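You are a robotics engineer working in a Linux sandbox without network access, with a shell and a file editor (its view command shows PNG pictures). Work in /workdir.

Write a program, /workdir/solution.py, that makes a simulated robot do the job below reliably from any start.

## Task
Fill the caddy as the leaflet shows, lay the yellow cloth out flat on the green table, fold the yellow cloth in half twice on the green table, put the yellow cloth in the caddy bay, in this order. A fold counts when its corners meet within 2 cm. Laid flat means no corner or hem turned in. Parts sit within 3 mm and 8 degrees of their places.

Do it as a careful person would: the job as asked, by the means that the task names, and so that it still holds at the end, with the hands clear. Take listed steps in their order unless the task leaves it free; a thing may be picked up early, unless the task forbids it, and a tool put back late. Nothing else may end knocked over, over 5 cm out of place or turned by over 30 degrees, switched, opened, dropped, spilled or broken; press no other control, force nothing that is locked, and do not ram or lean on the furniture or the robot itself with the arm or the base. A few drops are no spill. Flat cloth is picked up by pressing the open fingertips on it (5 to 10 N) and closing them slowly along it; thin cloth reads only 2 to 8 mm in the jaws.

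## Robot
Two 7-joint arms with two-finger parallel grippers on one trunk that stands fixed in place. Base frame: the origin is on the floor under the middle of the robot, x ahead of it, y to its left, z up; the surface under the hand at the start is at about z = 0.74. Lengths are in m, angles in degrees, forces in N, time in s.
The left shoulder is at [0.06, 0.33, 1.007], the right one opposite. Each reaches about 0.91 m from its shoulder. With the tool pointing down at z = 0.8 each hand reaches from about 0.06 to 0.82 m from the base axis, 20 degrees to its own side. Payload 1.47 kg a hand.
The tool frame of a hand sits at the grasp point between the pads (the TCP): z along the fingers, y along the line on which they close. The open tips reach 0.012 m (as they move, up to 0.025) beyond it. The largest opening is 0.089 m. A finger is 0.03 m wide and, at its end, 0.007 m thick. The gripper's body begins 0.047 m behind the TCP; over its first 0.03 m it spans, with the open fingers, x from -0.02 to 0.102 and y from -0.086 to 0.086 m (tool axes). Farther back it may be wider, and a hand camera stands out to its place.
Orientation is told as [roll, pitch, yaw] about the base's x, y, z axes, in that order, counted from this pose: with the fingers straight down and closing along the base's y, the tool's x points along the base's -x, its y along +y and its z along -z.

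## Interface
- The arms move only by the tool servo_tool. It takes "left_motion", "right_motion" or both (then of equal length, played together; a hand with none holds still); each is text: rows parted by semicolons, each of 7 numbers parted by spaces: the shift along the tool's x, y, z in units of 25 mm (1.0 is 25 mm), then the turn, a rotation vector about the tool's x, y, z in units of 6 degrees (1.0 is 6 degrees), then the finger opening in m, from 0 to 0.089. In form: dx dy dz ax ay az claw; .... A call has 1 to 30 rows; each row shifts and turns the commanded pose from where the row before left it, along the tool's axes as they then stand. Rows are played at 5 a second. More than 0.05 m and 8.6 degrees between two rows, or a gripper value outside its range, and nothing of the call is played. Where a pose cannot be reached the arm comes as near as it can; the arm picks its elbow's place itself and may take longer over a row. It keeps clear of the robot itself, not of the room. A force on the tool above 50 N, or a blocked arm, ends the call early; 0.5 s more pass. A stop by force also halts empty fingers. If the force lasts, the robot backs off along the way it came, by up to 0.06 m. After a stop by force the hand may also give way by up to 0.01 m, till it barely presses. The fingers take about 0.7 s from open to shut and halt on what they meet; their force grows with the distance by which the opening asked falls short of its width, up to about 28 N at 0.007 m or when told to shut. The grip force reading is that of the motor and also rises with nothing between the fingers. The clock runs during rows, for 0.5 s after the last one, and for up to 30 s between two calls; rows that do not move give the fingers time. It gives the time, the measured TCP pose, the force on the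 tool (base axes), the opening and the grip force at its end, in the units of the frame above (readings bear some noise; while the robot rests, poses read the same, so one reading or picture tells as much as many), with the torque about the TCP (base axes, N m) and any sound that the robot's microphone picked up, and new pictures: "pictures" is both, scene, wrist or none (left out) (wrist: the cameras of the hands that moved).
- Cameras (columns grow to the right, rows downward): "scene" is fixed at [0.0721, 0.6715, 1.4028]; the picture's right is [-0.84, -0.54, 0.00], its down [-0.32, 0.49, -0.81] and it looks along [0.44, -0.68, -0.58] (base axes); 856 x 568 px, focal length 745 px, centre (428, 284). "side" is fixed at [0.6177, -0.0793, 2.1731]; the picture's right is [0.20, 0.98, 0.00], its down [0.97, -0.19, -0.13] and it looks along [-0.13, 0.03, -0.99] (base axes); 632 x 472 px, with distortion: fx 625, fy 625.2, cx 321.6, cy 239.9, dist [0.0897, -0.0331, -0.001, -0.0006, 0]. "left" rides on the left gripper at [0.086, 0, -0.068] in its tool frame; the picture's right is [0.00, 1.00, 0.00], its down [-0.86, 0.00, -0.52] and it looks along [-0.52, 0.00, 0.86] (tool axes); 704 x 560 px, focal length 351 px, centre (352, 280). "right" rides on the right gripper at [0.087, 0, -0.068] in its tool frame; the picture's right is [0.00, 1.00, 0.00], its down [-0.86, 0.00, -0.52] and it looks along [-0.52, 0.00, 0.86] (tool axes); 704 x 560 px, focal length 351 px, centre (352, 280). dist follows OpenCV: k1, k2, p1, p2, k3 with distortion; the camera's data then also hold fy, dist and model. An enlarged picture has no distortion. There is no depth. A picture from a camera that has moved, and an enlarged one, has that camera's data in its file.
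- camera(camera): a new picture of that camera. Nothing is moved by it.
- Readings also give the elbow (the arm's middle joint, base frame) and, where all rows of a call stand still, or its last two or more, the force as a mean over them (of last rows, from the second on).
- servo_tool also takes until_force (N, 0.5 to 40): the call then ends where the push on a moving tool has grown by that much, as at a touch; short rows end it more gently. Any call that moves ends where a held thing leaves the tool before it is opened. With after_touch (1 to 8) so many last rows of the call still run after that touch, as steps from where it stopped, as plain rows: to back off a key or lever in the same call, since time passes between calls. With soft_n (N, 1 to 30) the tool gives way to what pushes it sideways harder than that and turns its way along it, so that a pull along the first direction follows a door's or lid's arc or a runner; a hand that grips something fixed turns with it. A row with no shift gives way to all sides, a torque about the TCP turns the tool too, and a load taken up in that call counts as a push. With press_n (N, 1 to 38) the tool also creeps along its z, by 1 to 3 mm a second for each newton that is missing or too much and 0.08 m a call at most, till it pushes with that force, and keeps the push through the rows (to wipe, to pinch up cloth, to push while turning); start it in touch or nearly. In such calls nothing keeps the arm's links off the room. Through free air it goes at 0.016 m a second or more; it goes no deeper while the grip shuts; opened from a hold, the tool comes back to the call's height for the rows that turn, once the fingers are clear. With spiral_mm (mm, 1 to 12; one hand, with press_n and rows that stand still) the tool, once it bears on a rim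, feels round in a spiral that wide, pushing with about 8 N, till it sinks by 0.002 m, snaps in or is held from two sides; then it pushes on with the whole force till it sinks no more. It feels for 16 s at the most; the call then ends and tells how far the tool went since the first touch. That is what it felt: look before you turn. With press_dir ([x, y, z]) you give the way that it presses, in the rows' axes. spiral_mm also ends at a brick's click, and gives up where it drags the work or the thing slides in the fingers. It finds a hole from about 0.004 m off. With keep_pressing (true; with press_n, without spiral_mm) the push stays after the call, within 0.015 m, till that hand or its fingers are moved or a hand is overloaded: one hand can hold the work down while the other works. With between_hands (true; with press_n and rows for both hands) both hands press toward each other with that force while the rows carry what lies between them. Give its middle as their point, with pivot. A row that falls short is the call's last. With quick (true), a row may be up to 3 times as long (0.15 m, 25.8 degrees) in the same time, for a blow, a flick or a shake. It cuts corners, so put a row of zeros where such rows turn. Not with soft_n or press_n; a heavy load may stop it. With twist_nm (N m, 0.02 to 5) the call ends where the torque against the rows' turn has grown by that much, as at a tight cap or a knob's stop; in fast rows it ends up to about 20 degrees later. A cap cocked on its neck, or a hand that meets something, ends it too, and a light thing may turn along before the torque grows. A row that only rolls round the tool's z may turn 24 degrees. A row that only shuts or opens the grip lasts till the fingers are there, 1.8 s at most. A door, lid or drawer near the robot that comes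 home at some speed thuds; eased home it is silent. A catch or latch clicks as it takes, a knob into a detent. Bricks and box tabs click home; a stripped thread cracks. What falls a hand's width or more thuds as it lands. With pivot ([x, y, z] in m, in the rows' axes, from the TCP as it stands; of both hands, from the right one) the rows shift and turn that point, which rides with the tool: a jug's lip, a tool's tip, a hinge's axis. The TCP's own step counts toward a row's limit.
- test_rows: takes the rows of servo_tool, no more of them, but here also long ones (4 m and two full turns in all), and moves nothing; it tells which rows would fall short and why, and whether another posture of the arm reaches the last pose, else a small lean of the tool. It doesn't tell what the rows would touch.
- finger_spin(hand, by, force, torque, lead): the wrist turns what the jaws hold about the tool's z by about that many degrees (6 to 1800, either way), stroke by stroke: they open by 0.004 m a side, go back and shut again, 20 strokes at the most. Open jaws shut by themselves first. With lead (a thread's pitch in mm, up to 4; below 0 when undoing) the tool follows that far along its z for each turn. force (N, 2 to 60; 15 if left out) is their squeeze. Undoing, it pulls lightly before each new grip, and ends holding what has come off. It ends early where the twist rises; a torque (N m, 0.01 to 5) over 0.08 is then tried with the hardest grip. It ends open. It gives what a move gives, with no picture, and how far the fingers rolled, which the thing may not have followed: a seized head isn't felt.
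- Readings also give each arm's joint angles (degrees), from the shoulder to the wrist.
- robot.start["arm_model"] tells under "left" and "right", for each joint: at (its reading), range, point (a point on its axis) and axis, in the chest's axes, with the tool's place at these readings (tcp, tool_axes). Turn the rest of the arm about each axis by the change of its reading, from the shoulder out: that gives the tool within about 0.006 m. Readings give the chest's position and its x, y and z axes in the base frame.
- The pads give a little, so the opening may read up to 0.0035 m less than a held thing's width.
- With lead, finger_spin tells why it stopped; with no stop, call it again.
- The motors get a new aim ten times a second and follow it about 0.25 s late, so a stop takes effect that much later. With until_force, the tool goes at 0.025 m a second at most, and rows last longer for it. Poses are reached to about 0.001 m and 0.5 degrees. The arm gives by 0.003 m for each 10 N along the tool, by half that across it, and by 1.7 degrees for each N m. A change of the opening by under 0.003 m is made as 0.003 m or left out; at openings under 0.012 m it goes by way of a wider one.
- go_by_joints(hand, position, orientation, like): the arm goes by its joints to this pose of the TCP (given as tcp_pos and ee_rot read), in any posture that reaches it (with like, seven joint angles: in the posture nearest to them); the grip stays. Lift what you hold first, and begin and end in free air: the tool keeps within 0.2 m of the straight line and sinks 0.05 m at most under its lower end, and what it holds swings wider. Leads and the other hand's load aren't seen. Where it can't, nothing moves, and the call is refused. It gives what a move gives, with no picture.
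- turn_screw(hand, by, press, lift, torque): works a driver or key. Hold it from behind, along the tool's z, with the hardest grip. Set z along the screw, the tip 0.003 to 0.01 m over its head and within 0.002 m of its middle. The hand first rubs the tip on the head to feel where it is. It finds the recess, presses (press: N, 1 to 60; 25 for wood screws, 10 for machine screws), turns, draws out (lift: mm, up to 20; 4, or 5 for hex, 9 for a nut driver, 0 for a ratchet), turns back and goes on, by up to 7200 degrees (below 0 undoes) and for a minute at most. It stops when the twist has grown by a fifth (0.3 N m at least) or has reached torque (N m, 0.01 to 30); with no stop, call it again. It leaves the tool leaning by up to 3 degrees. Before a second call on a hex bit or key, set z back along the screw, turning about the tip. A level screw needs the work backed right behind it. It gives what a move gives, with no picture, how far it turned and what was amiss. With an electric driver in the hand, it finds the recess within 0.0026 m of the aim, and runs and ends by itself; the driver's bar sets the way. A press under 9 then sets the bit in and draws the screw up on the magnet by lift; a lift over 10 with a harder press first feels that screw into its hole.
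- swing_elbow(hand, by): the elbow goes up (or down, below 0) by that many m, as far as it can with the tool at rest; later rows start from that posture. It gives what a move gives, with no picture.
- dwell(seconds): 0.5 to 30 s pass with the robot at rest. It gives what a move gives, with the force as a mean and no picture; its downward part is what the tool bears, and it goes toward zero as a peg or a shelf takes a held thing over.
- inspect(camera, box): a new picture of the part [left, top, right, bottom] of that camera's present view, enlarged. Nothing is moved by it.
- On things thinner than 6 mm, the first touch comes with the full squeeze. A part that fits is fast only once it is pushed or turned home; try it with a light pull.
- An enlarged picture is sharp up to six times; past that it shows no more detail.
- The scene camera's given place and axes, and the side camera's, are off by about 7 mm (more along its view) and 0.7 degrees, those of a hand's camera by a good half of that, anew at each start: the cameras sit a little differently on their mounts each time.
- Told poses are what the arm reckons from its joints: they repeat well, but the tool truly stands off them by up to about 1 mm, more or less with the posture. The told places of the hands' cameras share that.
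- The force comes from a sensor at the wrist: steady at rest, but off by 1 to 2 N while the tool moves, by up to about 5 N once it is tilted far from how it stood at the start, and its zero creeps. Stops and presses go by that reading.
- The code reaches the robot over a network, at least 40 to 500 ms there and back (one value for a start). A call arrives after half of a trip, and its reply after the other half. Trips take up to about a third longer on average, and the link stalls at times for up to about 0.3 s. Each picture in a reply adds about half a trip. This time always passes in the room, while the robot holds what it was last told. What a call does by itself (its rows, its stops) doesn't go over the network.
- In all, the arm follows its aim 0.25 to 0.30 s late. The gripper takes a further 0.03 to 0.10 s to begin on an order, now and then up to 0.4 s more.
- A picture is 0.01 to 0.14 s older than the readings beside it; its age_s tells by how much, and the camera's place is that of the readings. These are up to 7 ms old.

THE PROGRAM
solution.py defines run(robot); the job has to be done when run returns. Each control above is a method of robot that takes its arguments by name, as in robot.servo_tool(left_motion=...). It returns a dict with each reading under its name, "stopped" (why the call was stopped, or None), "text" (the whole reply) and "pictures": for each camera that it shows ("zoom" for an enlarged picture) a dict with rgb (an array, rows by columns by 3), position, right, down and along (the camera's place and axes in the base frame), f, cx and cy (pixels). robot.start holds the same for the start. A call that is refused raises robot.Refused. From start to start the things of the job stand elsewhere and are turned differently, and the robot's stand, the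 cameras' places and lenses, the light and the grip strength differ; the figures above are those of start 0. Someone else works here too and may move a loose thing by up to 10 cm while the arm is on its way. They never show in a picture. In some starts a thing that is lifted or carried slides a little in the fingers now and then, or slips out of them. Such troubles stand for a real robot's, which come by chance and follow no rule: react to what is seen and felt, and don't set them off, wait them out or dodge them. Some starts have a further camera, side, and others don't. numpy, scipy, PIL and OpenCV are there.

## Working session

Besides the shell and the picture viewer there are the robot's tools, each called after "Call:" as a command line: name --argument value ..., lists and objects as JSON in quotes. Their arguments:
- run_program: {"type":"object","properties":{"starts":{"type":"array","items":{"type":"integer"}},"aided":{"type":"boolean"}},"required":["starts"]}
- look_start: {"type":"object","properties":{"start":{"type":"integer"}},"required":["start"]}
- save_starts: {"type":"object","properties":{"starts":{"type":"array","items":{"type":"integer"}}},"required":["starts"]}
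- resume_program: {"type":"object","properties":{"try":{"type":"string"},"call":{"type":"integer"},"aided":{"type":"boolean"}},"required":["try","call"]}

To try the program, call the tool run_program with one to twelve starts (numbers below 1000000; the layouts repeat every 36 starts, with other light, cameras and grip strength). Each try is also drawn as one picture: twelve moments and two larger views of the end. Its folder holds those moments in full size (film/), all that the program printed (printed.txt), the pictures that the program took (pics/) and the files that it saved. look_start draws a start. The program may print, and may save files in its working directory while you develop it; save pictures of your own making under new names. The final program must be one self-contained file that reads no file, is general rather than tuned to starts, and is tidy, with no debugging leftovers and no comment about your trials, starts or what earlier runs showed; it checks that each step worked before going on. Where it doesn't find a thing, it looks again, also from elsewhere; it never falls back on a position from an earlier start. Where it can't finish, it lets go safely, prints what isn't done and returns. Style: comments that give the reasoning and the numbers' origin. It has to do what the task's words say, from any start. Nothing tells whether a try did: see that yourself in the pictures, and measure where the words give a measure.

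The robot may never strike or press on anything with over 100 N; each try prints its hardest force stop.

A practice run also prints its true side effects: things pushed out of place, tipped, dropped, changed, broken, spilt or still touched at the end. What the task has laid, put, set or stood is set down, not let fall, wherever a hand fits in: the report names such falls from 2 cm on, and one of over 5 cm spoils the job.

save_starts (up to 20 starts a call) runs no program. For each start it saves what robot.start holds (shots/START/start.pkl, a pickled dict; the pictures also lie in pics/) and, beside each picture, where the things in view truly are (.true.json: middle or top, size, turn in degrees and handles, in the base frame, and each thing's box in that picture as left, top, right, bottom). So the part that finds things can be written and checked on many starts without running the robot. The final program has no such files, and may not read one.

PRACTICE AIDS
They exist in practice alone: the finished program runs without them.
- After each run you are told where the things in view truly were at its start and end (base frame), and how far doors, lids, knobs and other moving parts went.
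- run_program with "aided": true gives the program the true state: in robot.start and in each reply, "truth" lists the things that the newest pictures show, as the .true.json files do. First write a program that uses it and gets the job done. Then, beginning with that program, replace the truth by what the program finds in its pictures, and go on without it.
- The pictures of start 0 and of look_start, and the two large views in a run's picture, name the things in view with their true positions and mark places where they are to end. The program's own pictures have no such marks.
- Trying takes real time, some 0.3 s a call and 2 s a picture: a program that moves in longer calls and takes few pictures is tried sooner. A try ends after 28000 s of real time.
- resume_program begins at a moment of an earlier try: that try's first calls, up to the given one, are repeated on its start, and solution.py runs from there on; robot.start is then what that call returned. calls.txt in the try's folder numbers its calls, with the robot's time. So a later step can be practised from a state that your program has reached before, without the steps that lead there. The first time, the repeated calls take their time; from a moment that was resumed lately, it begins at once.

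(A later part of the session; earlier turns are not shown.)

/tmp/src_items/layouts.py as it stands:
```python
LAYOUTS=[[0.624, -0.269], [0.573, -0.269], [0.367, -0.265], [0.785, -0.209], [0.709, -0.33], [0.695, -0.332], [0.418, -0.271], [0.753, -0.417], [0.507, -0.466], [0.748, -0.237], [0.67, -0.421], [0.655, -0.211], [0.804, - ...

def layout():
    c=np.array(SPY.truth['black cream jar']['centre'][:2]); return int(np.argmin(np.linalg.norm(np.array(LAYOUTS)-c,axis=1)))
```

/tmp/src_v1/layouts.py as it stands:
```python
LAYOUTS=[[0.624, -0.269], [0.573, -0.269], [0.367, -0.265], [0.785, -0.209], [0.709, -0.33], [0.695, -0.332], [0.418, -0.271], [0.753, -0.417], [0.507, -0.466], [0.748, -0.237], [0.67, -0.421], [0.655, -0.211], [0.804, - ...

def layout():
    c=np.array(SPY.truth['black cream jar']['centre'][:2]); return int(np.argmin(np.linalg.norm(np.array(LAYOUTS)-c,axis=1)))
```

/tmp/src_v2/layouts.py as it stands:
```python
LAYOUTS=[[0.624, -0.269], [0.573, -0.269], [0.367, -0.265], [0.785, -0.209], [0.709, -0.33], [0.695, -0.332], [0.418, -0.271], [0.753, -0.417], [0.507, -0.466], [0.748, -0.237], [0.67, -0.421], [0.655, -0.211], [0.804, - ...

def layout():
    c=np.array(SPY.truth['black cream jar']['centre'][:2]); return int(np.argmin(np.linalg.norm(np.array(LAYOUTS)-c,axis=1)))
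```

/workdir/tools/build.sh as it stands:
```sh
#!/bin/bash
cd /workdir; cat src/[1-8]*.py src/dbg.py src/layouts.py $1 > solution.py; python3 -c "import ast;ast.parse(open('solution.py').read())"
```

```bash
cd /workdir; cat src/10_core.py src/20_see.py src/70_cloth.py
```

```text
from functools import cached_property
from itertools import product

import numpy as np
import cv2
from scipy.ndimage import gaussian_filter1d, map_coordinates
from scipy.optimize import least_squares, minimize
from scipy.spatial.transform import Rotation

# ---------------------------------------------------------------- the robot

TABLE = 0.74                # table height, from the task's text
TIP = 0.025                 # nearly shut fingertips reach this far beyond the TCP
WIDE = 0.089                # largest opening
SHOULDER = {"left": np.array([0.06, 0.33, 1.007]), "right": np.array([0.06, -0.33, 1.007])}
# From the arm model: upper arm and forearm together are 0.649 m long; the TCP lies
# 0.247 m beyond the wrist along the tool and 0.076 m beside it.
ARM, WRIST_BACK, WRIST_SIDE = 0.649, 0.247, 0.076
DOWN = np.diag([-1.0, 1.0, -1.0])   # tool axes at roll, pitch and yaw 0


class Trouble(Exception):
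    """A step did not go as planned; the caller looks again and decides anew."""


def unit(v):
    return np.asarray(v, float) / max(np.linalg.norm(v), 1e-9)


def heading(v):
    return np.degrees(np.arctan2(v[1], v[0]))


def towards(angle):
    return np.array([np.cos(np.radians(angle)), np.sin(np.radians(angle))])


def wrap(angle, period=360.0):
    return (angle + period / 2) % period - period / 2


def lean_matrix(lean):
    return cv2.Rodrigues(np.radians([lean[1], -lean[0], 0.0]))[0]


class Pose:
    """A TCP pose: place, yaw, and lean (the level direction in which the fingers point
    away from straight down; its length is the angle). The yaw is not wrapped, so that
    a move between two poses turns the way that the last joint has room for."""

    def __init__(self, xy, z, yaw, lean=(0.0, 0.0)):
        self.p = np.array([xy[0], xy[1], z], float)
        self.yaw = float(yaw)
        self.lean = np.array(lean, float)
        c, s = towards(yaw)
        self.axes = lean_matrix(self.lean) @ np.array([[c, -s, 0], [s, c, 0], [0, 0, 1]]) @ DOWN

    def world(self, points):
        return self.p + np.asarray(points) @ self.axes.T

    def at(self, z):
        return Pose(self.p, z, self.yaw, self.lean)

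    def shifted(self, d):
        return Pose(self.p + d, self.p[2] + d[2], self.yaw, self.lean)

    def mix(self, other, t):
        p = self.p + t * (other.p - self.p)
        return Pose(p, p[2], self.yaw + t * (other.yaw - self.yaw), self.lean + t * (other.lean - self.lean))

    def row_to(self, other, opening):
        """The servo's row, in its units of 25 mm and 6 degrees."""
        spin = Rotation.from_matrix(self.axes.T @ other.axes).as_rotvec(degrees=True)
        return [*(self.axes.T @ (other.p - self.p) / 0.025), *(spin / 6), opening]


def azimuth(hand, p):
    return heading(np.asarray(p[:2]) - SHOULDER[hand][:2])


def mid_yaw(hand, p):
    """The yaw at which the last joint is in the middle of its range."""
    return azimuth(hand, p) + (180.0 if hand == "left" else -180.0)


def yaw_choices(hand, p, yaw, period=180.0):
    """The yaws, whole periods apart, that the last joint (175 degrees each way) allows."""
    all_turns = yaw + period * np.arange(-round(720 / period), round(720 / period) + 1)
    return [y for y in all_turns if abs(y - mid_yaw(hand, p)) <= 172]


def stretch_of(hand, pose):
    """Distance from shoulder to wrist at this pose."""
    z = pose.axes[:, 2]
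    d = pose.p - WRIST_BACK * z - SHOULDER[hand]
    along = d @ z
    return np.hypot(along, np.linalg.norm(d - along * z) - WRIST_SIDE)


def reaching(hand, xy, z, yaw, spare=0.02):
    """The pose at this place with the least outward lean that brings it into reach."""
    out = towards(azimuth(hand, xy))
    for angle in range(0, 76, 3):
        pose = Pose(xy, z, yaw, angle * out)
        if stretch_of(hand, pose) <= ARM - spare:
            break
    return pose


class Arm:
    """The arm's kinematics, from the model that the robot gives at the start."""

    def __init__(self, hand, start):
        model, chest = start["arm_model"][hand], np.array(start["chest position"])
        self.hand, self.at, self.range = hand, np.array(model["at"]), np.array(model["range"])
        self.axis, self.point = [unit(a) for a in model["axis"]], np.array(model["point"]) + chest
        self.tcp, self.tool = np.array(model["tcp"]) + chest, np.array(model["tool_axes"]).T

    def forward(self, joints):
        """The TCP, the tool's axes, and a point on each joint's axis and its direction."""
        turn, shift, points, axes = np.eye(3), np.zeros(3), [], []
        for axis, point, angle in zip(self.axis, self.point, np.radians(joints - self.at)):
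            points.append(turn @ point + shift)
            axes.append(turn @ axis)
            turn = turn @ cv2.Rodrigues(axis * angle)[0]
            shift = points[-1] - turn @ point
        return turn @ self.tcp + shift, turn @ self.tool, np.array(points), np.array(axes)

    def solve(self, pose):
        """The joint angles for a pose with the elbow straight up (third joint at 0), which
        keeps it from the wall and the wrist from its ends; None if there are none."""
        if stretch_of(self.hand, pose) > ARM:
            return None
        sign = 1 if self.hand == "left" else -1
        joints = np.array([azimuth(self.hand, pose.p), 10, 0, 95, 0, 70, sign * (pose.yaw - mid_yaw(self.hand, pose.p))])
        free = np.arange(7) != 2
        for _ in range(25):
            tcp, tool, points, axes = self.forward(joints)
            miss = np.concatenate([pose.p - tcp, 0.3 * cv2.Rodrigues(pose.axes @ tool.T)[0].ravel()])
            if np.linalg.norm(miss) < 0.0005:
                # The elbow is straight at 23 degrees; near that the tool can't be steered.
                inside = np.all(joints > self.range[:, 0] + 5) and np.all(joints < self.range[:, 1] - 5) and joints[3] > 40
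                return joints if inside and abs(joints[4]) < 100 else None
            slopes = np.vstack([np.cross(axes, tcp - points).T, 0.3 * axes.T])[:, free]
            step = np.degrees(np.linalg.solve(slopes.T @ slopes + 1e-5 * np.eye(6), slopes.T @ miss))
            joints[free] += step * min(1, 25 / np.abs(step).max())
        return None


class Rig:
    """Moves in the base frame, on top of the robot's rows."""

    def __init__(self, robot):
        self.robot = robot
        self.now = dict(robot.start)
        self.arms = {h: Arm(h, robot.start) for h in SHOULDER}
        self.asked = {h: 0.0 if self.width(h) < 0.012 else self.width(h) for h in SHOULDER}
        self.aim = {h: None for h in SHOULDER}              # the commanded poses, where known
        self.mount = {h: np.zeros(6) for h in SHOULDER}     # corrections of the hand cameras

    def note(self, reply):
        self.now.update(reply)
        return reply

    @staticmethod
    def check(stopped):
        if stopped:
            raise Trouble(stopped)

    def width(self, hand):
        return self.now[hand + "_grip_width"]

    def force(self, hand):
        return np.array(self.now[hand + "_contact_force"], float)

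    def joints(self, hand):
        return np.array(self.now[hand + "_joint angles"], float)

    def pose(self, hand):
        p, joints = self.now[hand + "_tcp_pos"], self.joints(hand)
        axes = Rotation.from_euler("xyz", self.now[hand + "_ee_rot"], degrees=True).as_matrix() @ DOWN
        lean = unit(axes[:2, 2]) * np.degrees(np.arccos(np.clip(-axes[2, 2], -1, 1)))
        yaw = heading(lean_matrix(lean).T @ axes @ DOWN[:, 0])
        near = mid_yaw(hand, p) + (joints[6] if hand == "left" else -joints[6])
        return Pose(p, p[2], near + wrap(yaw - near), lean)

    def commanded(self, hand):
        """Rows count from the commanded pose. The arm rests up to 1 mm and 0.5 degrees off
        it, so the reading stands in for it only where it is not known."""
        aim = self.aim[hand]
        return aim if aim is not None and self.is_at(hand, aim, 0.002, 1.0) else self.pose(hand)

    def is_at(self, hand, pose, within=0.003, degrees=2.5):
        now = self.pose(hand)
        return (np.linalg.norm(now.p - pose.p) < within
                and np.hypot(now.yaw - pose.yaw, np.linalg.norm(now.lean - pose.lean)) < degrees)

    def swing(self, hand, pose, joints):
        """Goes to a pose by the joints, each turning evenly to these angles. The robot refuses
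        a swing that strays far from the straight line; such a one is made in three parts."""
        def attempt(position, axes, like):
            angles = Rotation.from_matrix(axes @ DOWN).as_euler("xyz", degrees=True)
            try:
                self.note(self.robot.go_by_joints(hand=hand, position=position.tolist(), orientation=angles.tolist(), like=like.tolist()))
            except self.robot.Refused:
                return "the move was refused"
            return self.now["stopped"]

        first, self.aim[hand] = self.joints(hand), pose
        stopped = attempt(pose.p, pose.axes, joints)
        if stopped == "the move was refused":
            for between in (first + (joints - first) / 3, joints - (joints - first) / 3):
                self.check(attempt(*self.arms[hand].forward(between)[:2], between))
            stopped = attempt(pose.p, pose.axes, joints)
        return stopped

    def play(self, rows, **options):
        """Plays rows of any number; tells why they were stopped, or None."""
        if "press_n" in options:
            self.aim.update({hand: None for hand in rows})
        for i in range(0, len(next(iter(rows.values()))), 30):
            texts = {h + "_motion": ";".join(" ".join("%.5f" % v for v in row) for row in r[i:i + 30])
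                     for h, r in rows.items()}
            if self.note(self.robot.servo_tool(**texts, **options))["stopped"]:
                self.aim.update({hand: None for hand in rows})
                return self.now["stopped"]
        return None

    def go(self, ways, grip=None, speed=0.22, settle=0, **options):
        """Moves one or both hands, in step, through their lists of poses."""
        ways = {h: [self.commanded(h)] + (w if isinstance(w, list) else [w]) for h, w in ways.items()}
        for hand in ways if grip is not None else ():
            self.asked[hand] = grip
        rows = {h: [] for h in ways}
        turn = 16.0 if options.get("quick") else 8.0        # degrees a row; 8.6 are allowed
        for k in range(len(next(iter(ways.values()))) - 1):
            count = max(max(np.linalg.norm(w[k + 1].p - w[k].p) / (speed / 5),
                            np.hypot(w[k + 1].yaw - w[k].yaw, np.linalg.norm(w[k + 1].lean - w[k].lean)) / turn)
                        for w in ways.values())
            count = max(1, int(np.ceil(count)))
            for hand, w in ways.items():
                steps = [w[k].mix(w[k + 1], i / count) for i in range(count + 1)]
                rows[hand] += [a.row_to(b, self.asked[hand]) for a, b in zip(steps, steps[1:])]
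        for hand in ways:
            self.aim[hand] = ways[hand][-1]
            rows[hand] += [[0] * 6 + [self.asked[hand]]] * settle
        return self.play(rows, **options)

    def fingers(self, hands, openings, **options):
        """Sets the openings one after the other, with the tools at rest."""
        for hand in hands:
            self.asked[hand] = openings[-1]
        return self.play({h: [[0] * 6 + [w] for w in openings] for h in hands}, **options)

    def look(self, hand):
        picture = self.note(self.robot.camera(camera=hand))["pictures"][hand]
        return View(picture, self.mount[hand], self.width(hand))


class View:
    """A picture with its pinhole camera, corrected by a shift and a turn in its own axes."""

    def __init__(self, picture, mount=np.zeros(6), opening=WIDE):
        self.rgb, self.opening = picture["rgb"], opening
        self.told_origin = np.array(picture["position"], float)
        told = np.column_stack([picture["right"], picture["down"], picture["along"]])
        self.told_axes = Rotation.from_matrix(told).as_matrix()
        self.lens = np.array([[picture["f"], 0, picture["cx"] - 0.5],
                              [0, picture.get("fy", picture["f"]), picture["cy"] - 0.5], [0, 0, 1]])
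        if picture.get("dist") is not None:
            self.rgb = cv2.undistort(self.rgb, self.lens, np.array(picture["dist"], float))
        self.correct(mount)

    @cached_property
    def image(self):
        return balanced(self.rgb)

    @cached_property
    def masks(self):
        return colour_masks(self.image)

    def correct(self, mount):
        self.origin = self.told_origin + self.told_axes @ mount[:3]
        self.axes = self.told_axes @ Rotation.from_rotvec(mount[3:]).as_matrix()

    def pixel(self, points):
        q = (np.asarray(points, float) - self.origin) @ self.axes @ self.lens.T
        return q[..., :2] / np.maximum(q[..., 2:], 1e-6)

    def pixel_size(self, point):
        return max((point - self.origin) @ self.axes[:, 2], 0.02) / self.lens[0, 0]

    def point(self, pixels, z):
        """Where the rays through these pixels meet the level z."""
        pixels = np.asarray(pixels, float)
        rays = np.concatenate([pixels, np.ones_like(pixels[..., :1])], -1) @ np.linalg.inv(self.lens).T @ self.axes.T
        return self.origin + rays * (z - self.origin[2]) / rays[..., 2:]

    def from_above(self, image, corner, size, z, step=0.001):
        """The image laid out on the level z: rows run along x and columns along y from the corner."""
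        level = np.column_stack([[0, step, 0], [step, 0, 0], np.array([*corner, z]) - self.origin])
        shape = (int(size[1] / step), int(size[0] / step))
        return cv2.warpPerspective(image, self.lens @ self.axes.T @ level, shape,
                                   flags=cv2.INTER_LINEAR | cv2.WARP_INVERSE_MAP)


# ---------------------------------------------------------------- colours

# Measured on the things' tops in white-balanced pictures. A highlight makes a colour paler but
# keeps its hue, which stayed within 3 degrees (5 on the lace pack) in every light.
# For each: the hue, the hues allowed to each side, and the least and the most saturation.
COLOURS = {
    "red jar": (2, 8, 0.2, 1), "brown jar": (20, 6, 0.12, 0.7), "suede pack": (30, 6, 0.45, 1),
    "dauber": (37, 7, 0.2, 0.6), "table": (115, 45, 0.06, 0.25), "cleaner bottle": (166, 14, 0.27, 1),
    "spray can": (222, 14, 0.25, 1), "lace pack": (265, 22, 0.15, 1), "cloth": (52, 15, 0.42, 1),
}
TABLE_TINT = np.array([1.0, 1.06, 0.85]) / 2.91     # the green table's share of red, green and blue
WHITE = np.float32([1.08, 1.0, 0.92])               # paper and highlights, once the table has that tint


def balanced(rgb, blur=0.8):
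    """The picture with its colour cast taken out and the table's brightness set to 340
    (summed over red, green and blue); the green table serves as the grey card."""
    image = cv2.GaussianBlur(rgb.astype(np.float32), (0, 0), blur)
    flat = image[::4, ::4].reshape(-1, 3)
    flat = flat[flat[:, 1] > 45]
    share = flat / flat.sum(1, keepdims=True)
    tint, level = TABLE_TINT, 340.0
    for radius in (0.06, 0.04, 0.02):
        near = (np.linalg.norm(share - tint, axis=1) < radius) & (share[:, 1] > share[:, [0, 2]].mean(1) + 0.02)
        if near.sum() > 100:
            tint, level = np.median(share[near], 0), np.median(flat[near].sum(1))
    return image * (TABLE_TINT / tint * 340.0 / level).astype(np.float32)


def colour_masks(image):
    """For each known colour, the pixels that have it."""
    red, green, blue = np.moveaxis(image / WHITE, -1, 0)
    x, y = 2 * red - green - blue, 3 ** 0.5 * (green - blue)
    hue, light = np.degrees(np.arctan2(y, x)), (red + green + blue) / 340
    saturation = np.hypot(x, y) / 2 / (np.maximum(red, np.maximum(green, blue)) + 5)
    masks = {name: (np.abs(wrap(hue - h)) < span) & (saturation > least) & (saturation < most)
             for name, (h, span, least, most) in COLOURS.items()}
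    # The black lid mirrors the lamp (then it is grey) or the table (then it is a dark green).
    grey = (~masks["table"] | (saturation < 0.08) | (light < 0.45)) & (saturation < 0.2)
    masks.update({"black jar": grey & (light < 0.85), "paper": grey & (light > 0.6)})
    return masks


def sample(mask, pixels):
    """The mask at these pixels; NaN outside the picture."""
    column, row = np.moveaxis(np.rint(pixels).astype(int), -1, 0)
    inside = (row >= 0) & (row < mask.shape[0]) & (column >= 0) & (column < mask.shape[1])
    return np.where(inside, mask[row * inside, column * inside], np.nan)


# ---------------------------------------------------------------- seeing the cloth

SIDE = 0.295        # the flat cloth is a square of this side


def cross(a, b):
    return a[..., 0] * b[..., 1] - a[..., 1] * b[..., 0]


def left_of(direction):
    return np.array([-direction[1], direction[0]])


def line_through(points):
    """The middle of the points, their direction from first to last, and how far they stray."""
    middle = points.mean(0)
    direction = np.linalg.svd(points - middle, full_matrices=False)[2][0]
    direction = direction * np.sign(direction @ (points[-1] - points[0]))
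    return middle, direction, np.abs(cross(direction, points - middle)).max()


def meeting(a, b):
    return a[0] + a[1] * cross(b[0] - a[0], b[1]) / (cross(a[1], b[1]) or 1e-9)


class Vertex:
    """A bend of the outline. A true corner that lies flat is sharp and square and has straight
    legs; 'clean' tells from 0 to 1 how much this one looks so."""

    def __init__(self, outline, index):
        self.index, self.xy = index, outline.points[index]
        before, after = (line_through(outline.stretch(index + a, index + b)) for a, b in ((-45, -7), (7, 45)))
        self.angle = 180 - wrap(heading(after[1]) - heading(before[1]))
        self.inward = unit(left_of(before[1]) + left_of(after[1]))
        self.legs = [(-before[1], left_of(before[1])), (after[1], left_of(after[1]))]   # along each, and inward from it
        tip = meeting(before, after)
        blunt = np.linalg.norm(outline.points - tip, axis=1).min()
        self.clean = np.exp(-((self.angle - 90) / 16) ** 2 - (blunt / 0.007) ** 2 - (max(before[2], after[2]) / 0.003) ** 2)
        if self.clean > 0.4:
            self.xy = tip


class Outline:
    """The cloth as seen from above: points 1 mm apart that run round it anticlockwise."""

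    def __init__(self, view, bench, z=TABLE + 0.002):
        corner = np.array([bench.front - 0.1, bench.caddy.xy[1] - 0.3])
        plan = view.from_above(cv2.GaussianBlur(view.masks["cloth"].astype(np.float32), (0, 0), 0.8), corner, (0.8, 1.1), z)
        mask = cv2.morphologyEx((plan > 0.5).astype(np.uint8), cv2.MORPH_OPEN, np.ones((3, 3)))
        contour = max(cv2.findContours(mask, cv2.RETR_EXTERNAL, cv2.CHAIN_APPROX_NONE)[0], key=cv2.contourArea, default=None)
        self.area = 0 if contour is None else cv2.contourArea(contour) * 1e-6
        # Even in a tight crumple it covers 0.015 square metres.
        if self.area < 0.003:
            raise Trouble("the cloth was not seen")
        points = gaussian_filter1d(corner + 0.001 * contour[:, 0, ::-1], 1.0, axis=0, mode="wrap")
        points = points[::int(np.sign(cross(points, np.roll(points, -1, 0)).sum()))]
        way = np.concatenate([[0], np.cumsum(np.linalg.norm(np.diff(points, axis=0), axis=1))])
        self.points = np.column_stack([np.interp(np.arange(0, way[-1], 0.001), way, p) for p in points.T])
        self.middle = (self.points.min(0) + self.points.max(0)) / 2
        # The open fingers hide the picture's lower corners, and the gripper's body its foot.
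        column, row = view.pixel(lifted(self.points, z)).T
        aside = np.abs(column - 352)
        self.whole = bool(np.all((aside < 348) & (row > 4) & (row < np.where(aside > 115, 335, 480))))
        ring = np.float32(self.points)[:, None]
        bends = sorted(np.linalg.norm(self.points - p, axis=1).argmin() for p in cv2.approxPolyDP(ring, 0.005, True)[:, 0])
        self.vertices = [v for v in (Vertex(self, i) for i in bends) if v.angle < 155]
        self.view, self.z = view, z

    def stretch(self, first, last):
        """The points from one index on to another."""
        return self.points[(first + np.arange((last - first) % len(self.points) + 1)) % len(self.points)]

    def depth(self, xy):
        """How far inside the outline a place lies."""
        return cv2.pointPolygonTest(np.float32(self.points)[:, None], (float(xy[0]), float(xy[1])), True)

    def quad(self):
        """The corners at which its four sides would meet, and how far the outline strays from those sides."""
        box = cv2.boxPoints(cv2.minAreaRect(np.float32(self.points)))
        ends = sorted(np.linalg.norm(self.points - p, axis=1).argmin() for p in box)
        sides = [self.stretch(a, b) for a, b in zip(ends, np.roll(ends, -1))]
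        if min(map(len, sides)) < 40:
            return box, np.inf
        lines = [line_through(side[15:-15]) for side in sides]
        corners = np.array([meeting(lines[i - 1], lines[i]) for i in range(4)])
        blunt = [np.linalg.norm(self.points - corner, axis=1).min() for corner in corners]
        return corners, max(blunt + [line[2] for line in lines])

    def is_flat(self):
        """A corner or hem that is turned in takes at least 15 mm, as the cloth bends no tighter."""
        corners, stray = self.quad()
        sides = np.linalg.norm(corners - np.roll(corners, 1, 0), axis=1)
        return self.whole and stray < 0.011 and sides.min() > SIDE - 0.015 and self.area > 0.95 * SIDE ** 2

    def agrees_with(self, view, near):
        """Whether another picture shows the rim near this place where it was, within 8 mm."""
        inward = np.roll(self.points, -4, 0) - np.roll(self.points, 4, 0)
        inward = left_of(inward.T).T
        close = np.linalg.norm(self.points - near, axis=1) < 0.1
        seen = [view.pixel(lifted(self.points + side * inward, self.z))[close] for side in (1, -1)]
        free = np.maximum(seen[0][:, 1], seen[1][:, 1]) < 310
        inside, outside = (sample(view.masks["cloth"], pixels[free]) for pixels in seen)
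        known = np.isfinite(inside + outside)
        return known.sum() < 15 or np.mean((inside - outside)[known]) > 0.4


def look_at_cloth(bench, near=None, distance=0.48, z=TABLE + 0.002, hand="left"):
    """The cloth's outline, from high enough above it that all of it shows."""
    outline = None
    home = np.array([bench.front + 0.18, bench.caddy.xy[1] + 0.35])
    target = home if near is None else near
    for distance, elsewhere in ((distance, (0, 0)), (0.52, (0.2, 0)), (0.56, (0, 0.25)), (0.56, (0, -0.3)), (0.5, (0, 0))):
        try:
            outline = Outline(bench.look_at(hand, lifted(target, TABLE), distance, mid_yaw(hand, SHOULDER[hand] + (1, 0, 0)), (352, 185)), bench, z)
            if outline.whole:
                break
            target = outline.middle
        except Trouble:
            target = home + elsewhere
    if outline is None:
        raise Trouble("the cloth was not found")
    return outline
```

```bash
cd /workdir; cat src/50_bench.py src/dbg.py; cat tools/fake.py; cat exp3.py
```

```text
# ---------------------------------------------------------------- what stands where, and ways round it

CAMERA = np.array([0.086, 0.0, -0.068])     # a hand camera's place in the tool frame


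def tip_reach(opening):
    """The fingers swing on links: the tips lie 0.012 m beyond the TCP when wide open."""
    return TIP - 0.013 * (max(opening - 0.012, 0) / 0.077) ** 2


def hand_points(opening):
    """Points on the hand's outside, in the tool frame, measured in enlarged pictures of it."""
    fingers = [(x, side * (opening / 2 + out), tip_reach(opening) - back) for side in (-1, 1) for x in (-0.015, 0, 0.015)
               for out, back in ((0, 0), (0.007, 0), (0.014, 0.008), (0.014, 0.025), (0.017, 0.044), (0.033, 0.054), (0.047, 0.068))]
    body = [(x, y, z) for x, z in ((-0.02, -0.045), (0.03, -0.045), (-0.033, -0.1), (0.036, -0.1))
            for y in np.linspace(-0.052, 0.052, 7)]
    fittings = [(x, y, z) for y in (-0.02, 0, 0.02) for x, z in
                ((-0.058, -0.08), (-0.04, -0.08), (0.055, -0.085), (0.072, -0.06), (0.09, -0.047), (0.11, -0.06), (0.11, -0.09))]
    return np.vstack([fingers, body, fittings] + [lifted(rim((0.06,), 8)[0], z) for z in (-0.17, -0.26)])


class Bench:
    """What has been seen on the table, and the moves that keep clear of it."""

    def __init__(self, rig):
        self.rig = rig
        self.caddy = self.leaflet = self.front = self.right_end = None
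        self.spots = {}         # parts that stand on the table
        self.trust = {}         # how well each was seen there
        self.mirages = []       # places at which a close look did not show the part after all
        self.stowed = set()     # parts that sit in the caddy

    def seat(self, name):
        return Spot(self.caddy.hole(name), self.caddy.angle, self.caddy.top - PARTS[name].depth)

    def gaps(self, points, without=None):
        """How far each point is from the things that stand on the table and from the wall
        (a little less than that near their edges)."""
        def solid(spot, half, top):
            d = np.abs(turned(points[:, :2] - spot.xy, -spot.angle))
            return np.maximum(np.hypot(*d.T) - half[0] if len(half) == 1 else (d - half).max(1), points[:, 2] - top)

        spots = {**self.spots, **{name: self.seat(name) for name in self.stowed}}
        gaps = [solid(s, PARTS[n].half, s.z + PARTS[n].height) for n, s in spots.items() if n != without]
        # The caddy's top is known to a millimetre, so the fingertips may come nearer to it.
        gaps.append(np.maximum(solid(self.caddy, CADDY_HALF, self.caddy.top - 0.008), self.caddy.in_bay(points)))
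        if self.leaflet:
            back, side = turned(points[:, :2] - self.leaflet.xy, -self.leaflet.angle).T
            up = points[:, 2] - TABLE
            gaps.append(np.max([up * SHEET_UP[0] - back * SHEET_UP[2], np.abs(side) - SHEET_HALF, -back,
                                up - SHEET_LENGTH * SHEET_UP[2], back - SHEET_DEPTH], 0) - 0.005)
        if self.right_end:
            gaps.append(points[:, 1] - (self.right_end - 0.085))    # the wall stands 0.09 m past the table's end
        return np.min(gaps, 0)

    def clearance(self, points, without=None):
        """The least gap of a hand's points, the arms' own feet (0.075 m in radius) included."""
        feet = min(np.hypot(*(points[:, :2] - shoulder[:2]).T).min() for shoulder in SHOULDER.values()) - 0.075
        return min(self.gaps(points, without).min(), feet)

    def arm_clearance(self, hand, joints):
        """The housings stand up to 0.11 m round the elbow, 0.09 m round the forearm and 0.06 m round the wrist."""
        elbow, wrist = self.rig.arms[hand].forward(joints)[2][3:5]
        return (self.gaps(np.array([elbow, (elbow + wrist) / 2, wrist])) - (0.11, 0.09, 0.06)).min()

    def posture(self, hand, pose):
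        """Joint angles for this pose at which the arm's links are free, or None."""
        joints = self.rig.arms[hand].solve(pose)
        return joints if joints is not None and self.arm_clearance(hand, joints) > 0.005 else None

    def way(self, hand, goal, points, without=None):
        """Poses with their joint angles: up, across at the lowest level that clears everything
        (if need be by way of the free space near the shoulder), to above the goal."""
        arm, start = self.rig.arms[hand], self.rig.commanded(hand)
        # A way that starts nearer to something than the margin need only not get nearer still.
        best = (min(0.004, self.clearance(start.world(points[points[:, 2] < -0.04]), without) - 0.001), None)

        def raised(pose, level):
            """The pose with its lowest point up at the level, or as near to it as the arm reaches."""
            for lift in np.arange(max(0, level - pose.world(points)[:, 2].min()), -0.01, -0.01):
                higher = pose.at(pose.p[2] + max(lift, 0))
                joints = self.posture(hand, higher)
                if joints is not None:
                    return higher, joints
            return pose, self.rig.joints(hand) if pose is start else None

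        def room(a, b):
            along = a + np.linspace(0, 1, 3 + int(np.abs(b - a).max() / 4))[1:, None] * (b - a)
            swept = np.vstack([tcp + points @ tool.T for tcp, tool, _, _ in map(arm.forward, along)])
            return min(self.clearance(swept, without), swept[:, 2].min() - TABLE, self.arm_clearance(hand, (a + b) / 2) + 0.01)

        # A part whose place is not sure might stand anywhere.
        lowest = max([0.05] + [PARTS[n].height + 0.02 for n in set(PARTS) - self.stowed if self.trust.get(n, 0) < SURE])
        middle = start.mix(goal, 0.5)
        hub = SHOULDER[hand][:2] + 0.42 * towards(azimuth(hand, middle.p))
        for stops in ([], [Pose(hub, TABLE, middle.yaw)], [Pose(hub, TABLE, p.yaw, p.lean) for p in (start, goal)]):
            for level in np.arange(TABLE + lowest, TABLE + 0.3, 0.02):
                corners = [raised(pose, level) for pose in (start, *stops, goal)]
                if all(joints is not None for _, joints in corners):
                    gap = min(room(a[1], b[1]) for a, b in zip(corners, corners[1:]))
                    if gap >= 0.015:
                        return corners
                    best = max(best, (gap, corners), key=lambda b: b[0])
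        return best[1]

    def travel(self, hand, goal, opening=None, load=None, without=None):
        """Takes the hand, with the points of its load, to the goal."""
        rig = self.rig
        # The fingers narrow on the way up, and widen only on the way down.
        narrower = opening is not None and opening < rig.width(hand) - 0.003
        points = hand_points(opening if narrower else rig.width(hand))
        corners = self.way(hand, goal, points if load is None else np.vstack([points, load]), without)
        if corners is None:
            raise Trouble("there is no free way")
        if narrower or corners[0][0].p[2] > rig.commanded(hand).p[2] + 0.002:
            rig.check(rig.go({hand: corners[0][0]}, grip=opening if narrower else None))
        for pose, joints in corners[1:]:
            rig.check(rig.swing(hand, pose, joints))
        if corners[-1][0].p[2] > goal.p[2] + 0.001 or (opening is not None and opening != rig.asked[hand]):
            rig.check(rig.go({hand: goal}, grip=opening, settle=1))
        if not rig.is_at(hand, goal, 0.006):
            raise Trouble("the hand fell short")

    def viewpoint(self, hand, target, distance, yaw, pixel):
        """The least leaning pose, near this yaw, that shows the target at about this pixel
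        (the fingers hide the rows past 330), or None."""
        cos, sin = towards(31.2)        # the camera looks in by this angle; its focal length is 351 px
        aside, down = (pixel[0] - 352) / 351, (pixel[1] - 280) / 351
        spot = CAMERA + distance * unit([-sin - down * cos, aside, cos - down * sin])
        for turn in (0, 25, -25, 50, -50, 90, -90):
            for angle in range(0, 51, 5):
                pose = Pose((0, 0), 0, yaw + turn, angle * towards(azimuth(hand, target)))
                pose = pose.shifted(target - pose.world(spot))
                if (stretch_of(hand, pose) < ARM - 0.02 and self.clearance(pose.world(hand_points(WIDE))) > 0.02
                        and self.posture(hand, pose) is not None):
                    return pose
        return None

    def look_at(self, hand, target, distance, yaw, pixel=(352, 170), opening=WIDE):
        pose = self.viewpoint(hand, np.asarray(target, float), distance, yaw, pixel)
        if pose is None:
            raise Trouble("there is no place to look from")
        self.travel(hand, pose, opening)
        return self.rig.look(hand)

# ---- debugging layer
import os, json
LOG=open('log.txt','w')
def log(*a):
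    LOG.write(' '.join(('%.4f'%x if isinstance(x,float) else np.array2string(x,precision=4,suppress_small=True,max_line_width=200) if isinstance(x,np.ndarray) else str(x)) for x in a)+'\n'); LOG.flush()
class Spy:
    def __init__(s,robot): s.r=robot; s.start=robot.start; s.Refused=robot.Refused; s.n=0; s.truth={}; s.clock=0; s.take(robot.start)
    def take(s,r):
        for t in r.get('truth',[]): s.truth[t['name']]=t
        s.clock=r.get('clock',s.clock)
    def __getattr__(s,name):
        f=getattr(s.r,name)
        def g(**k):
            r=f(**k); s.n+=1; s.take(r)
            hs=[h for h in('left','right') if h+'_motion' in k or k.get('hand')==h]
            o=' '.join('%s=%s'%(a,b) for a,b in k.items() if not a.endswith('_motion'))
            if name!='test_rows':
                log('  #%d %.1f %s %s'%(s.n,s.clock,name[:6],o),*['%s n%d p%s r%s F%s w%.4f g%.0f j7=%.0f e%s'%(h[0],k.get(h+'_motion','').count(';')+1,r[h+'_tcp_pos'],r[h+'_ee_rot'],r[h+'_contact_force'],r[h+'_grip_width'],r[h+'_grasp_force'],r[h+'_joint angles'][6],np.round(r[h+'_elbow'],2)) for h in hs if h+'_tcp_pos' in r],*(['STOP',r['stopped']] if r.get('stopped') else []),
                    *[l for l in r['text'].split('\n') if ('short' in l or 'sound' in l or 'heard' in l) and name=='servo_tool'])
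            return r
        return g
SPY=None
def cloth_truth():
    c=SPY.truth.get('yellow cloth') if SPY else None
    return (np.array(c['own_corners']),c['lies_open']) if c else (None,None)
NS=[0]
def save(name,img):
    NS[0]+=1; cv2.imwrite('d%02d_%s.jpg'%(NS[0],name),np.ascontiguousarray(img[...,::-1]))
TN={'black jar':'black cream jar','brown jar':'brown cream jar','red jar':'red cream jar','dauber':'round dauber','cleaner bottle':'small cleaner bottle','spray can':'proofing spray can','suede pack':'suede rubber pack','lace pack':'lace pack'}
def err(name,p):
    t=SPY.truth.get(TN[name])
    if not t: return '%.4f,%.4f'%tuple(p.xy)
    return '(%.1f,%.1f%s)'%(*(1000*(p.xy-t['centre'][:2])),',%.1f'%wrap(p.angle+90-t['yaw'],180) if PARTS[name].box else '')
def inhand(name,grasp,bench):
    t=SPY.truth.get(TN[name])
    if not t: return ''
    ps=bench.rig.pose('right'); s=Spot(t['centre'],0,t['centre'][2]-PARTS[name].height/2)
    return 'off%s tilt%s yaw%s'%(np.round(1000*(ps.p-grasp.pose(s,ps.yaw).p),1),t.get('tilt'),t['yaw'])
def show(o,name,pinches=(),marks=()):
    c=SPY.truth['wooden caddy']['centre'][:2]+np.array([-0.25,0.06]) if name[:3]!='bay' else SPY.truth['wooden caddy']['centre'][:2]+np.array([-0.25,-0.3])
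    im=np.clip(o.view.from_above(o.view.image,c,(0.48,0.62),o.z)*1.3,0,255).astype(np.uint8); px=lambda q:tuple(int(v) for v in((np.array(q[:2])-c)*1000)[::-1])
    for v in o.vertices: cv2.circle(im,px(v.xy),3,(0,0,255),-1); cv2.putText(im,'%.0f'%(v.clean*10),px(v.xy-0.02*v.inward),0,0.7,(0,0,255),2)
    tc,op=cloth_truth()
    if tc is not None:
        for q in tc: cv2.circle(im,px(q),7,(255,0,0),2)
        cv2.putText(im,'%.2f A%.4f'%(op,o.area),(5,470),0,0.9,(255,255,255),2)
    for m,col in zip(pinches,((255,0,255),(0,255,255))):
        u=m.across; v=left_of(u)
        for sg in(-1,1): cv2.line(im,px(m.xy+sg*u*m.opening/2-v*0.015),px(m.xy+sg*u*m.opening/2+v*0.015),col,3)
    save(name,im)
def cloth_bench(robot):
    """bench for cloth-only experiments"""
    rig=Rig(robot); bench=Bench(rig)
    for n in PARTS: t=SPY.truth[TN[n]]; bench.spots[n]=Spot(t['centre'],t['yaw']-90); bench.trust[n]=1
    views=search_caddy(bench)[1:]; bench.leaflet=find_leaflet(views,bench.caddy)
    C=np.array(SPY.truth['wooden caddy']['centre'][:2]); bench.front=C[0]-0.208; bench.right_end=C[1]-0.508
    park(bench,'right'); views=calibrate(bench,'left'); bench.leaflet=find_leaflet(views,bench.caddy) or bench.leaflet
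    bench.stowed=set(PARTS); bench.spots={}
    return bench
def gaps(o,tag):
    q,st=o.quad(); c=cloth_truth()[0]; iu=np.triu_indices(4,1)
    d=np.linalg.norm(c[:,None]-c,axis=2)[iu]; d2=np.linalg.norm(c[:,None,:2]-c[:,:2],axis=2)[iu]; k=np.argsort(d); k=k[:2] if tag=='F1' else k[-1:]
    log('STATE',tag,o.area,st,o.whole,np.linalg.norm(q-np.roll(q,1,0),axis=1),'3d',d[k],'2d',d2[k],c.round(3).tolist()); print(tag,np.round(1000*d[k]),np.round(1000*d2[k]),end=' ')
def runno(): return int(os.path.basename(os.getcwd()).split('_')[0]) if os.path.basename(os.getcwd())[:3].isdigit() else -1
def snap(bench,tag,at,half=110):
    """zoomed scene picture round a place + truth"""
    r=bench.rig.robot
    if not hasattr(snap,'v'): snap.v=View(r.camera(camera='scene')['pictures']['scene'])
    u,v=snap.v.pixel(np.array(at)); H,W=snap.v.rgb.shape[:2]; u=np.clip(u,half*1.29,W-half*1.29); v=np.clip(v,half,H-half)
    p=r.inspect(camera='scene',box=[int(u-half*1.29),int(v-half),int(u+half*1.29),int(v+half)])['pictures']
    save(tag,np.clip(list(p.values())[0]['rgb']*1.4,0,255).astype(np.uint8))
def observer(bench,cam,target):
    """right hand so that its camera stands at cam and looks at target"""
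    d=unit(np.array(target)-cam); az=heading(d); off=np.degrees(np.arccos(-d[2]))
    p=Pose((0,0),0,az if az<0 else az-360,(off-31.2)*towards(az)); p=p.shifted(np.array(cam)-p.world(CAMERA))
    return p
def watch(bench,tag,hand='right'):
    v=bench.rig.look(hand); save(tag,v.rgb[::-1,::-1] if v.axes[2,1]>0 else v.rgb); log('  C',tag,cloth_truth()[0].round(3).tolist(),'w',bench.rig.width('left'))
ZOOM=False
def zoom(rig,tag,hand='left'):
    rig=getattr(rig,'rig',rig); p=rig.robot.inspect(camera=hand,box=[212,215,492,430])['pictures']; save(tag+'_'+hand[0],list(p.values())[0]['rgb']); log('  C',tag,cloth_truth()[0].round(3).tolist(),'w',rig.width(hand))
def state(o,tag=''):
    log('STATE',o.area,cloth_truth()[1],o.whole,o.quad()[1],o.is_flat(),tag,cloth_truth()[0].round(3).tolist()); print(tag+'%.0f'%(100*cloth_truth()[1]),end=' ')
# kinematic stand-in for planning checks
exec(open('/workdir/tools/seg.py').read())
def err(*a): pass
def log(*a): pass
class R:
    class Refused(Exception): pass
    def __init__(s,st): s.start=st
class FakeRig(Rig):
    def __init__(s,st):
        s.W={h:WIDE for h in SHOULDER}; Rig.__init__(s,R(st)); s.P={h:Rig.pose(s,h) for h in SHOULDER}; s.n=0; s.W={h:WIDE for h in SHOULDER}
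    def pose(s,h): return s.P[h]
    def width(s,h): return s.W[h]
    def commanded(s,h): return s.P[h]
    def swing(s,h,p,j): s.P[h]=p; s.now[h+'_joint angles']=j; s.n+=1
    def go(s,ways,grip=None,**k):
        for h,w in ways.items():
            s.P[h]=w[-1] if isinstance(w,list) else w
            if grip is not None: s.W[h]=s.asked[h]=grip
    def look(s,h): return None
def bench_of(s):
    T=truth(s); C=np.array(T['wooden caddy']['centre'][:2]); b=Bench(FakeRig(start(s))); b.caddy=Caddy(C,0); b.front=C[0]-0.208; b.right_end=C[1]-0.508
    b.leaflet=find_leaflet([load(f'/workdir/shots/{s}/pics/000_{c}.png') for c in('right','scene')],b.caddy)
    for n in PARTS: t=T[TN[n]]; b.spots[n]=Spot(t['centre'],t['yaw']-90)
    return b

def run(robot):
    global SPY,VAR
    SPY=robot=Spy(robot); rig=Rig(robot); VAR=layout(); bench=Bench(rig)
    try:
        get_bearings(bench); caddy=bench.caddy
        park(bench,'right'); calibrate(bench,'left'); bench.caddy=caddy; park(bench,'left')
        fill_caddy(bench)
        find_caddy_again(bench,'right')
    except Trouble as t: print('TROUBLE',t)
```

```bash
cd /workdir; tools/build.sh exp4.py; cat > tools/names.py <<'E'
# crude undefined-name check
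import ast,sys,builtins
src=open(sys.argv[1] if len(sys.argv)>1 else '/workdir/solution.py').read(); t=ast.parse(src)
import symtable
top=symtable.symtable(src,'s','exec'); G={s.get_name() for s in top.get_symbols() if s.is_assigned() or s.is_imported() or s.is_namespace()}
used=set()
def walk(tb):
    for s in tb.get_symbols():
        if s.is_global() and s.is_assigned(): G.add(s.get_name())
        if (s.is_global() or tb is top) and s.is_referenced(): used.add(s.get_name())
    for c in tb.get_children(): walk(c)
walk(top)
print('undefined',sorted(n for n in used if n not in G and not hasattr(builtins,n)))
if len(sys.argv)>2:
    print('unused',sorted(n for n in G if n not in used))
    attrs={n.attr for n in ast.walk(t) if isinstance(n,ast.Attribute) and isinstance(n.ctx,ast.Load)}
    print('unused methods',[f.name for c in ast.walk(t) if isinstance(c,ast.ClassDef) for f in c.body if isinstance(f,ast.FunctionDef) and f.name not in attrs and not f.name.startswith('__')])
    print('unused attrs',sorted({n.attr for n in ast.walk(t) if isinstance(n,ast.Attribute) and isinstance(n.ctx,ast.Store)}-attrs))
E
python3 tools/names.py
```

```text
undefined []
```

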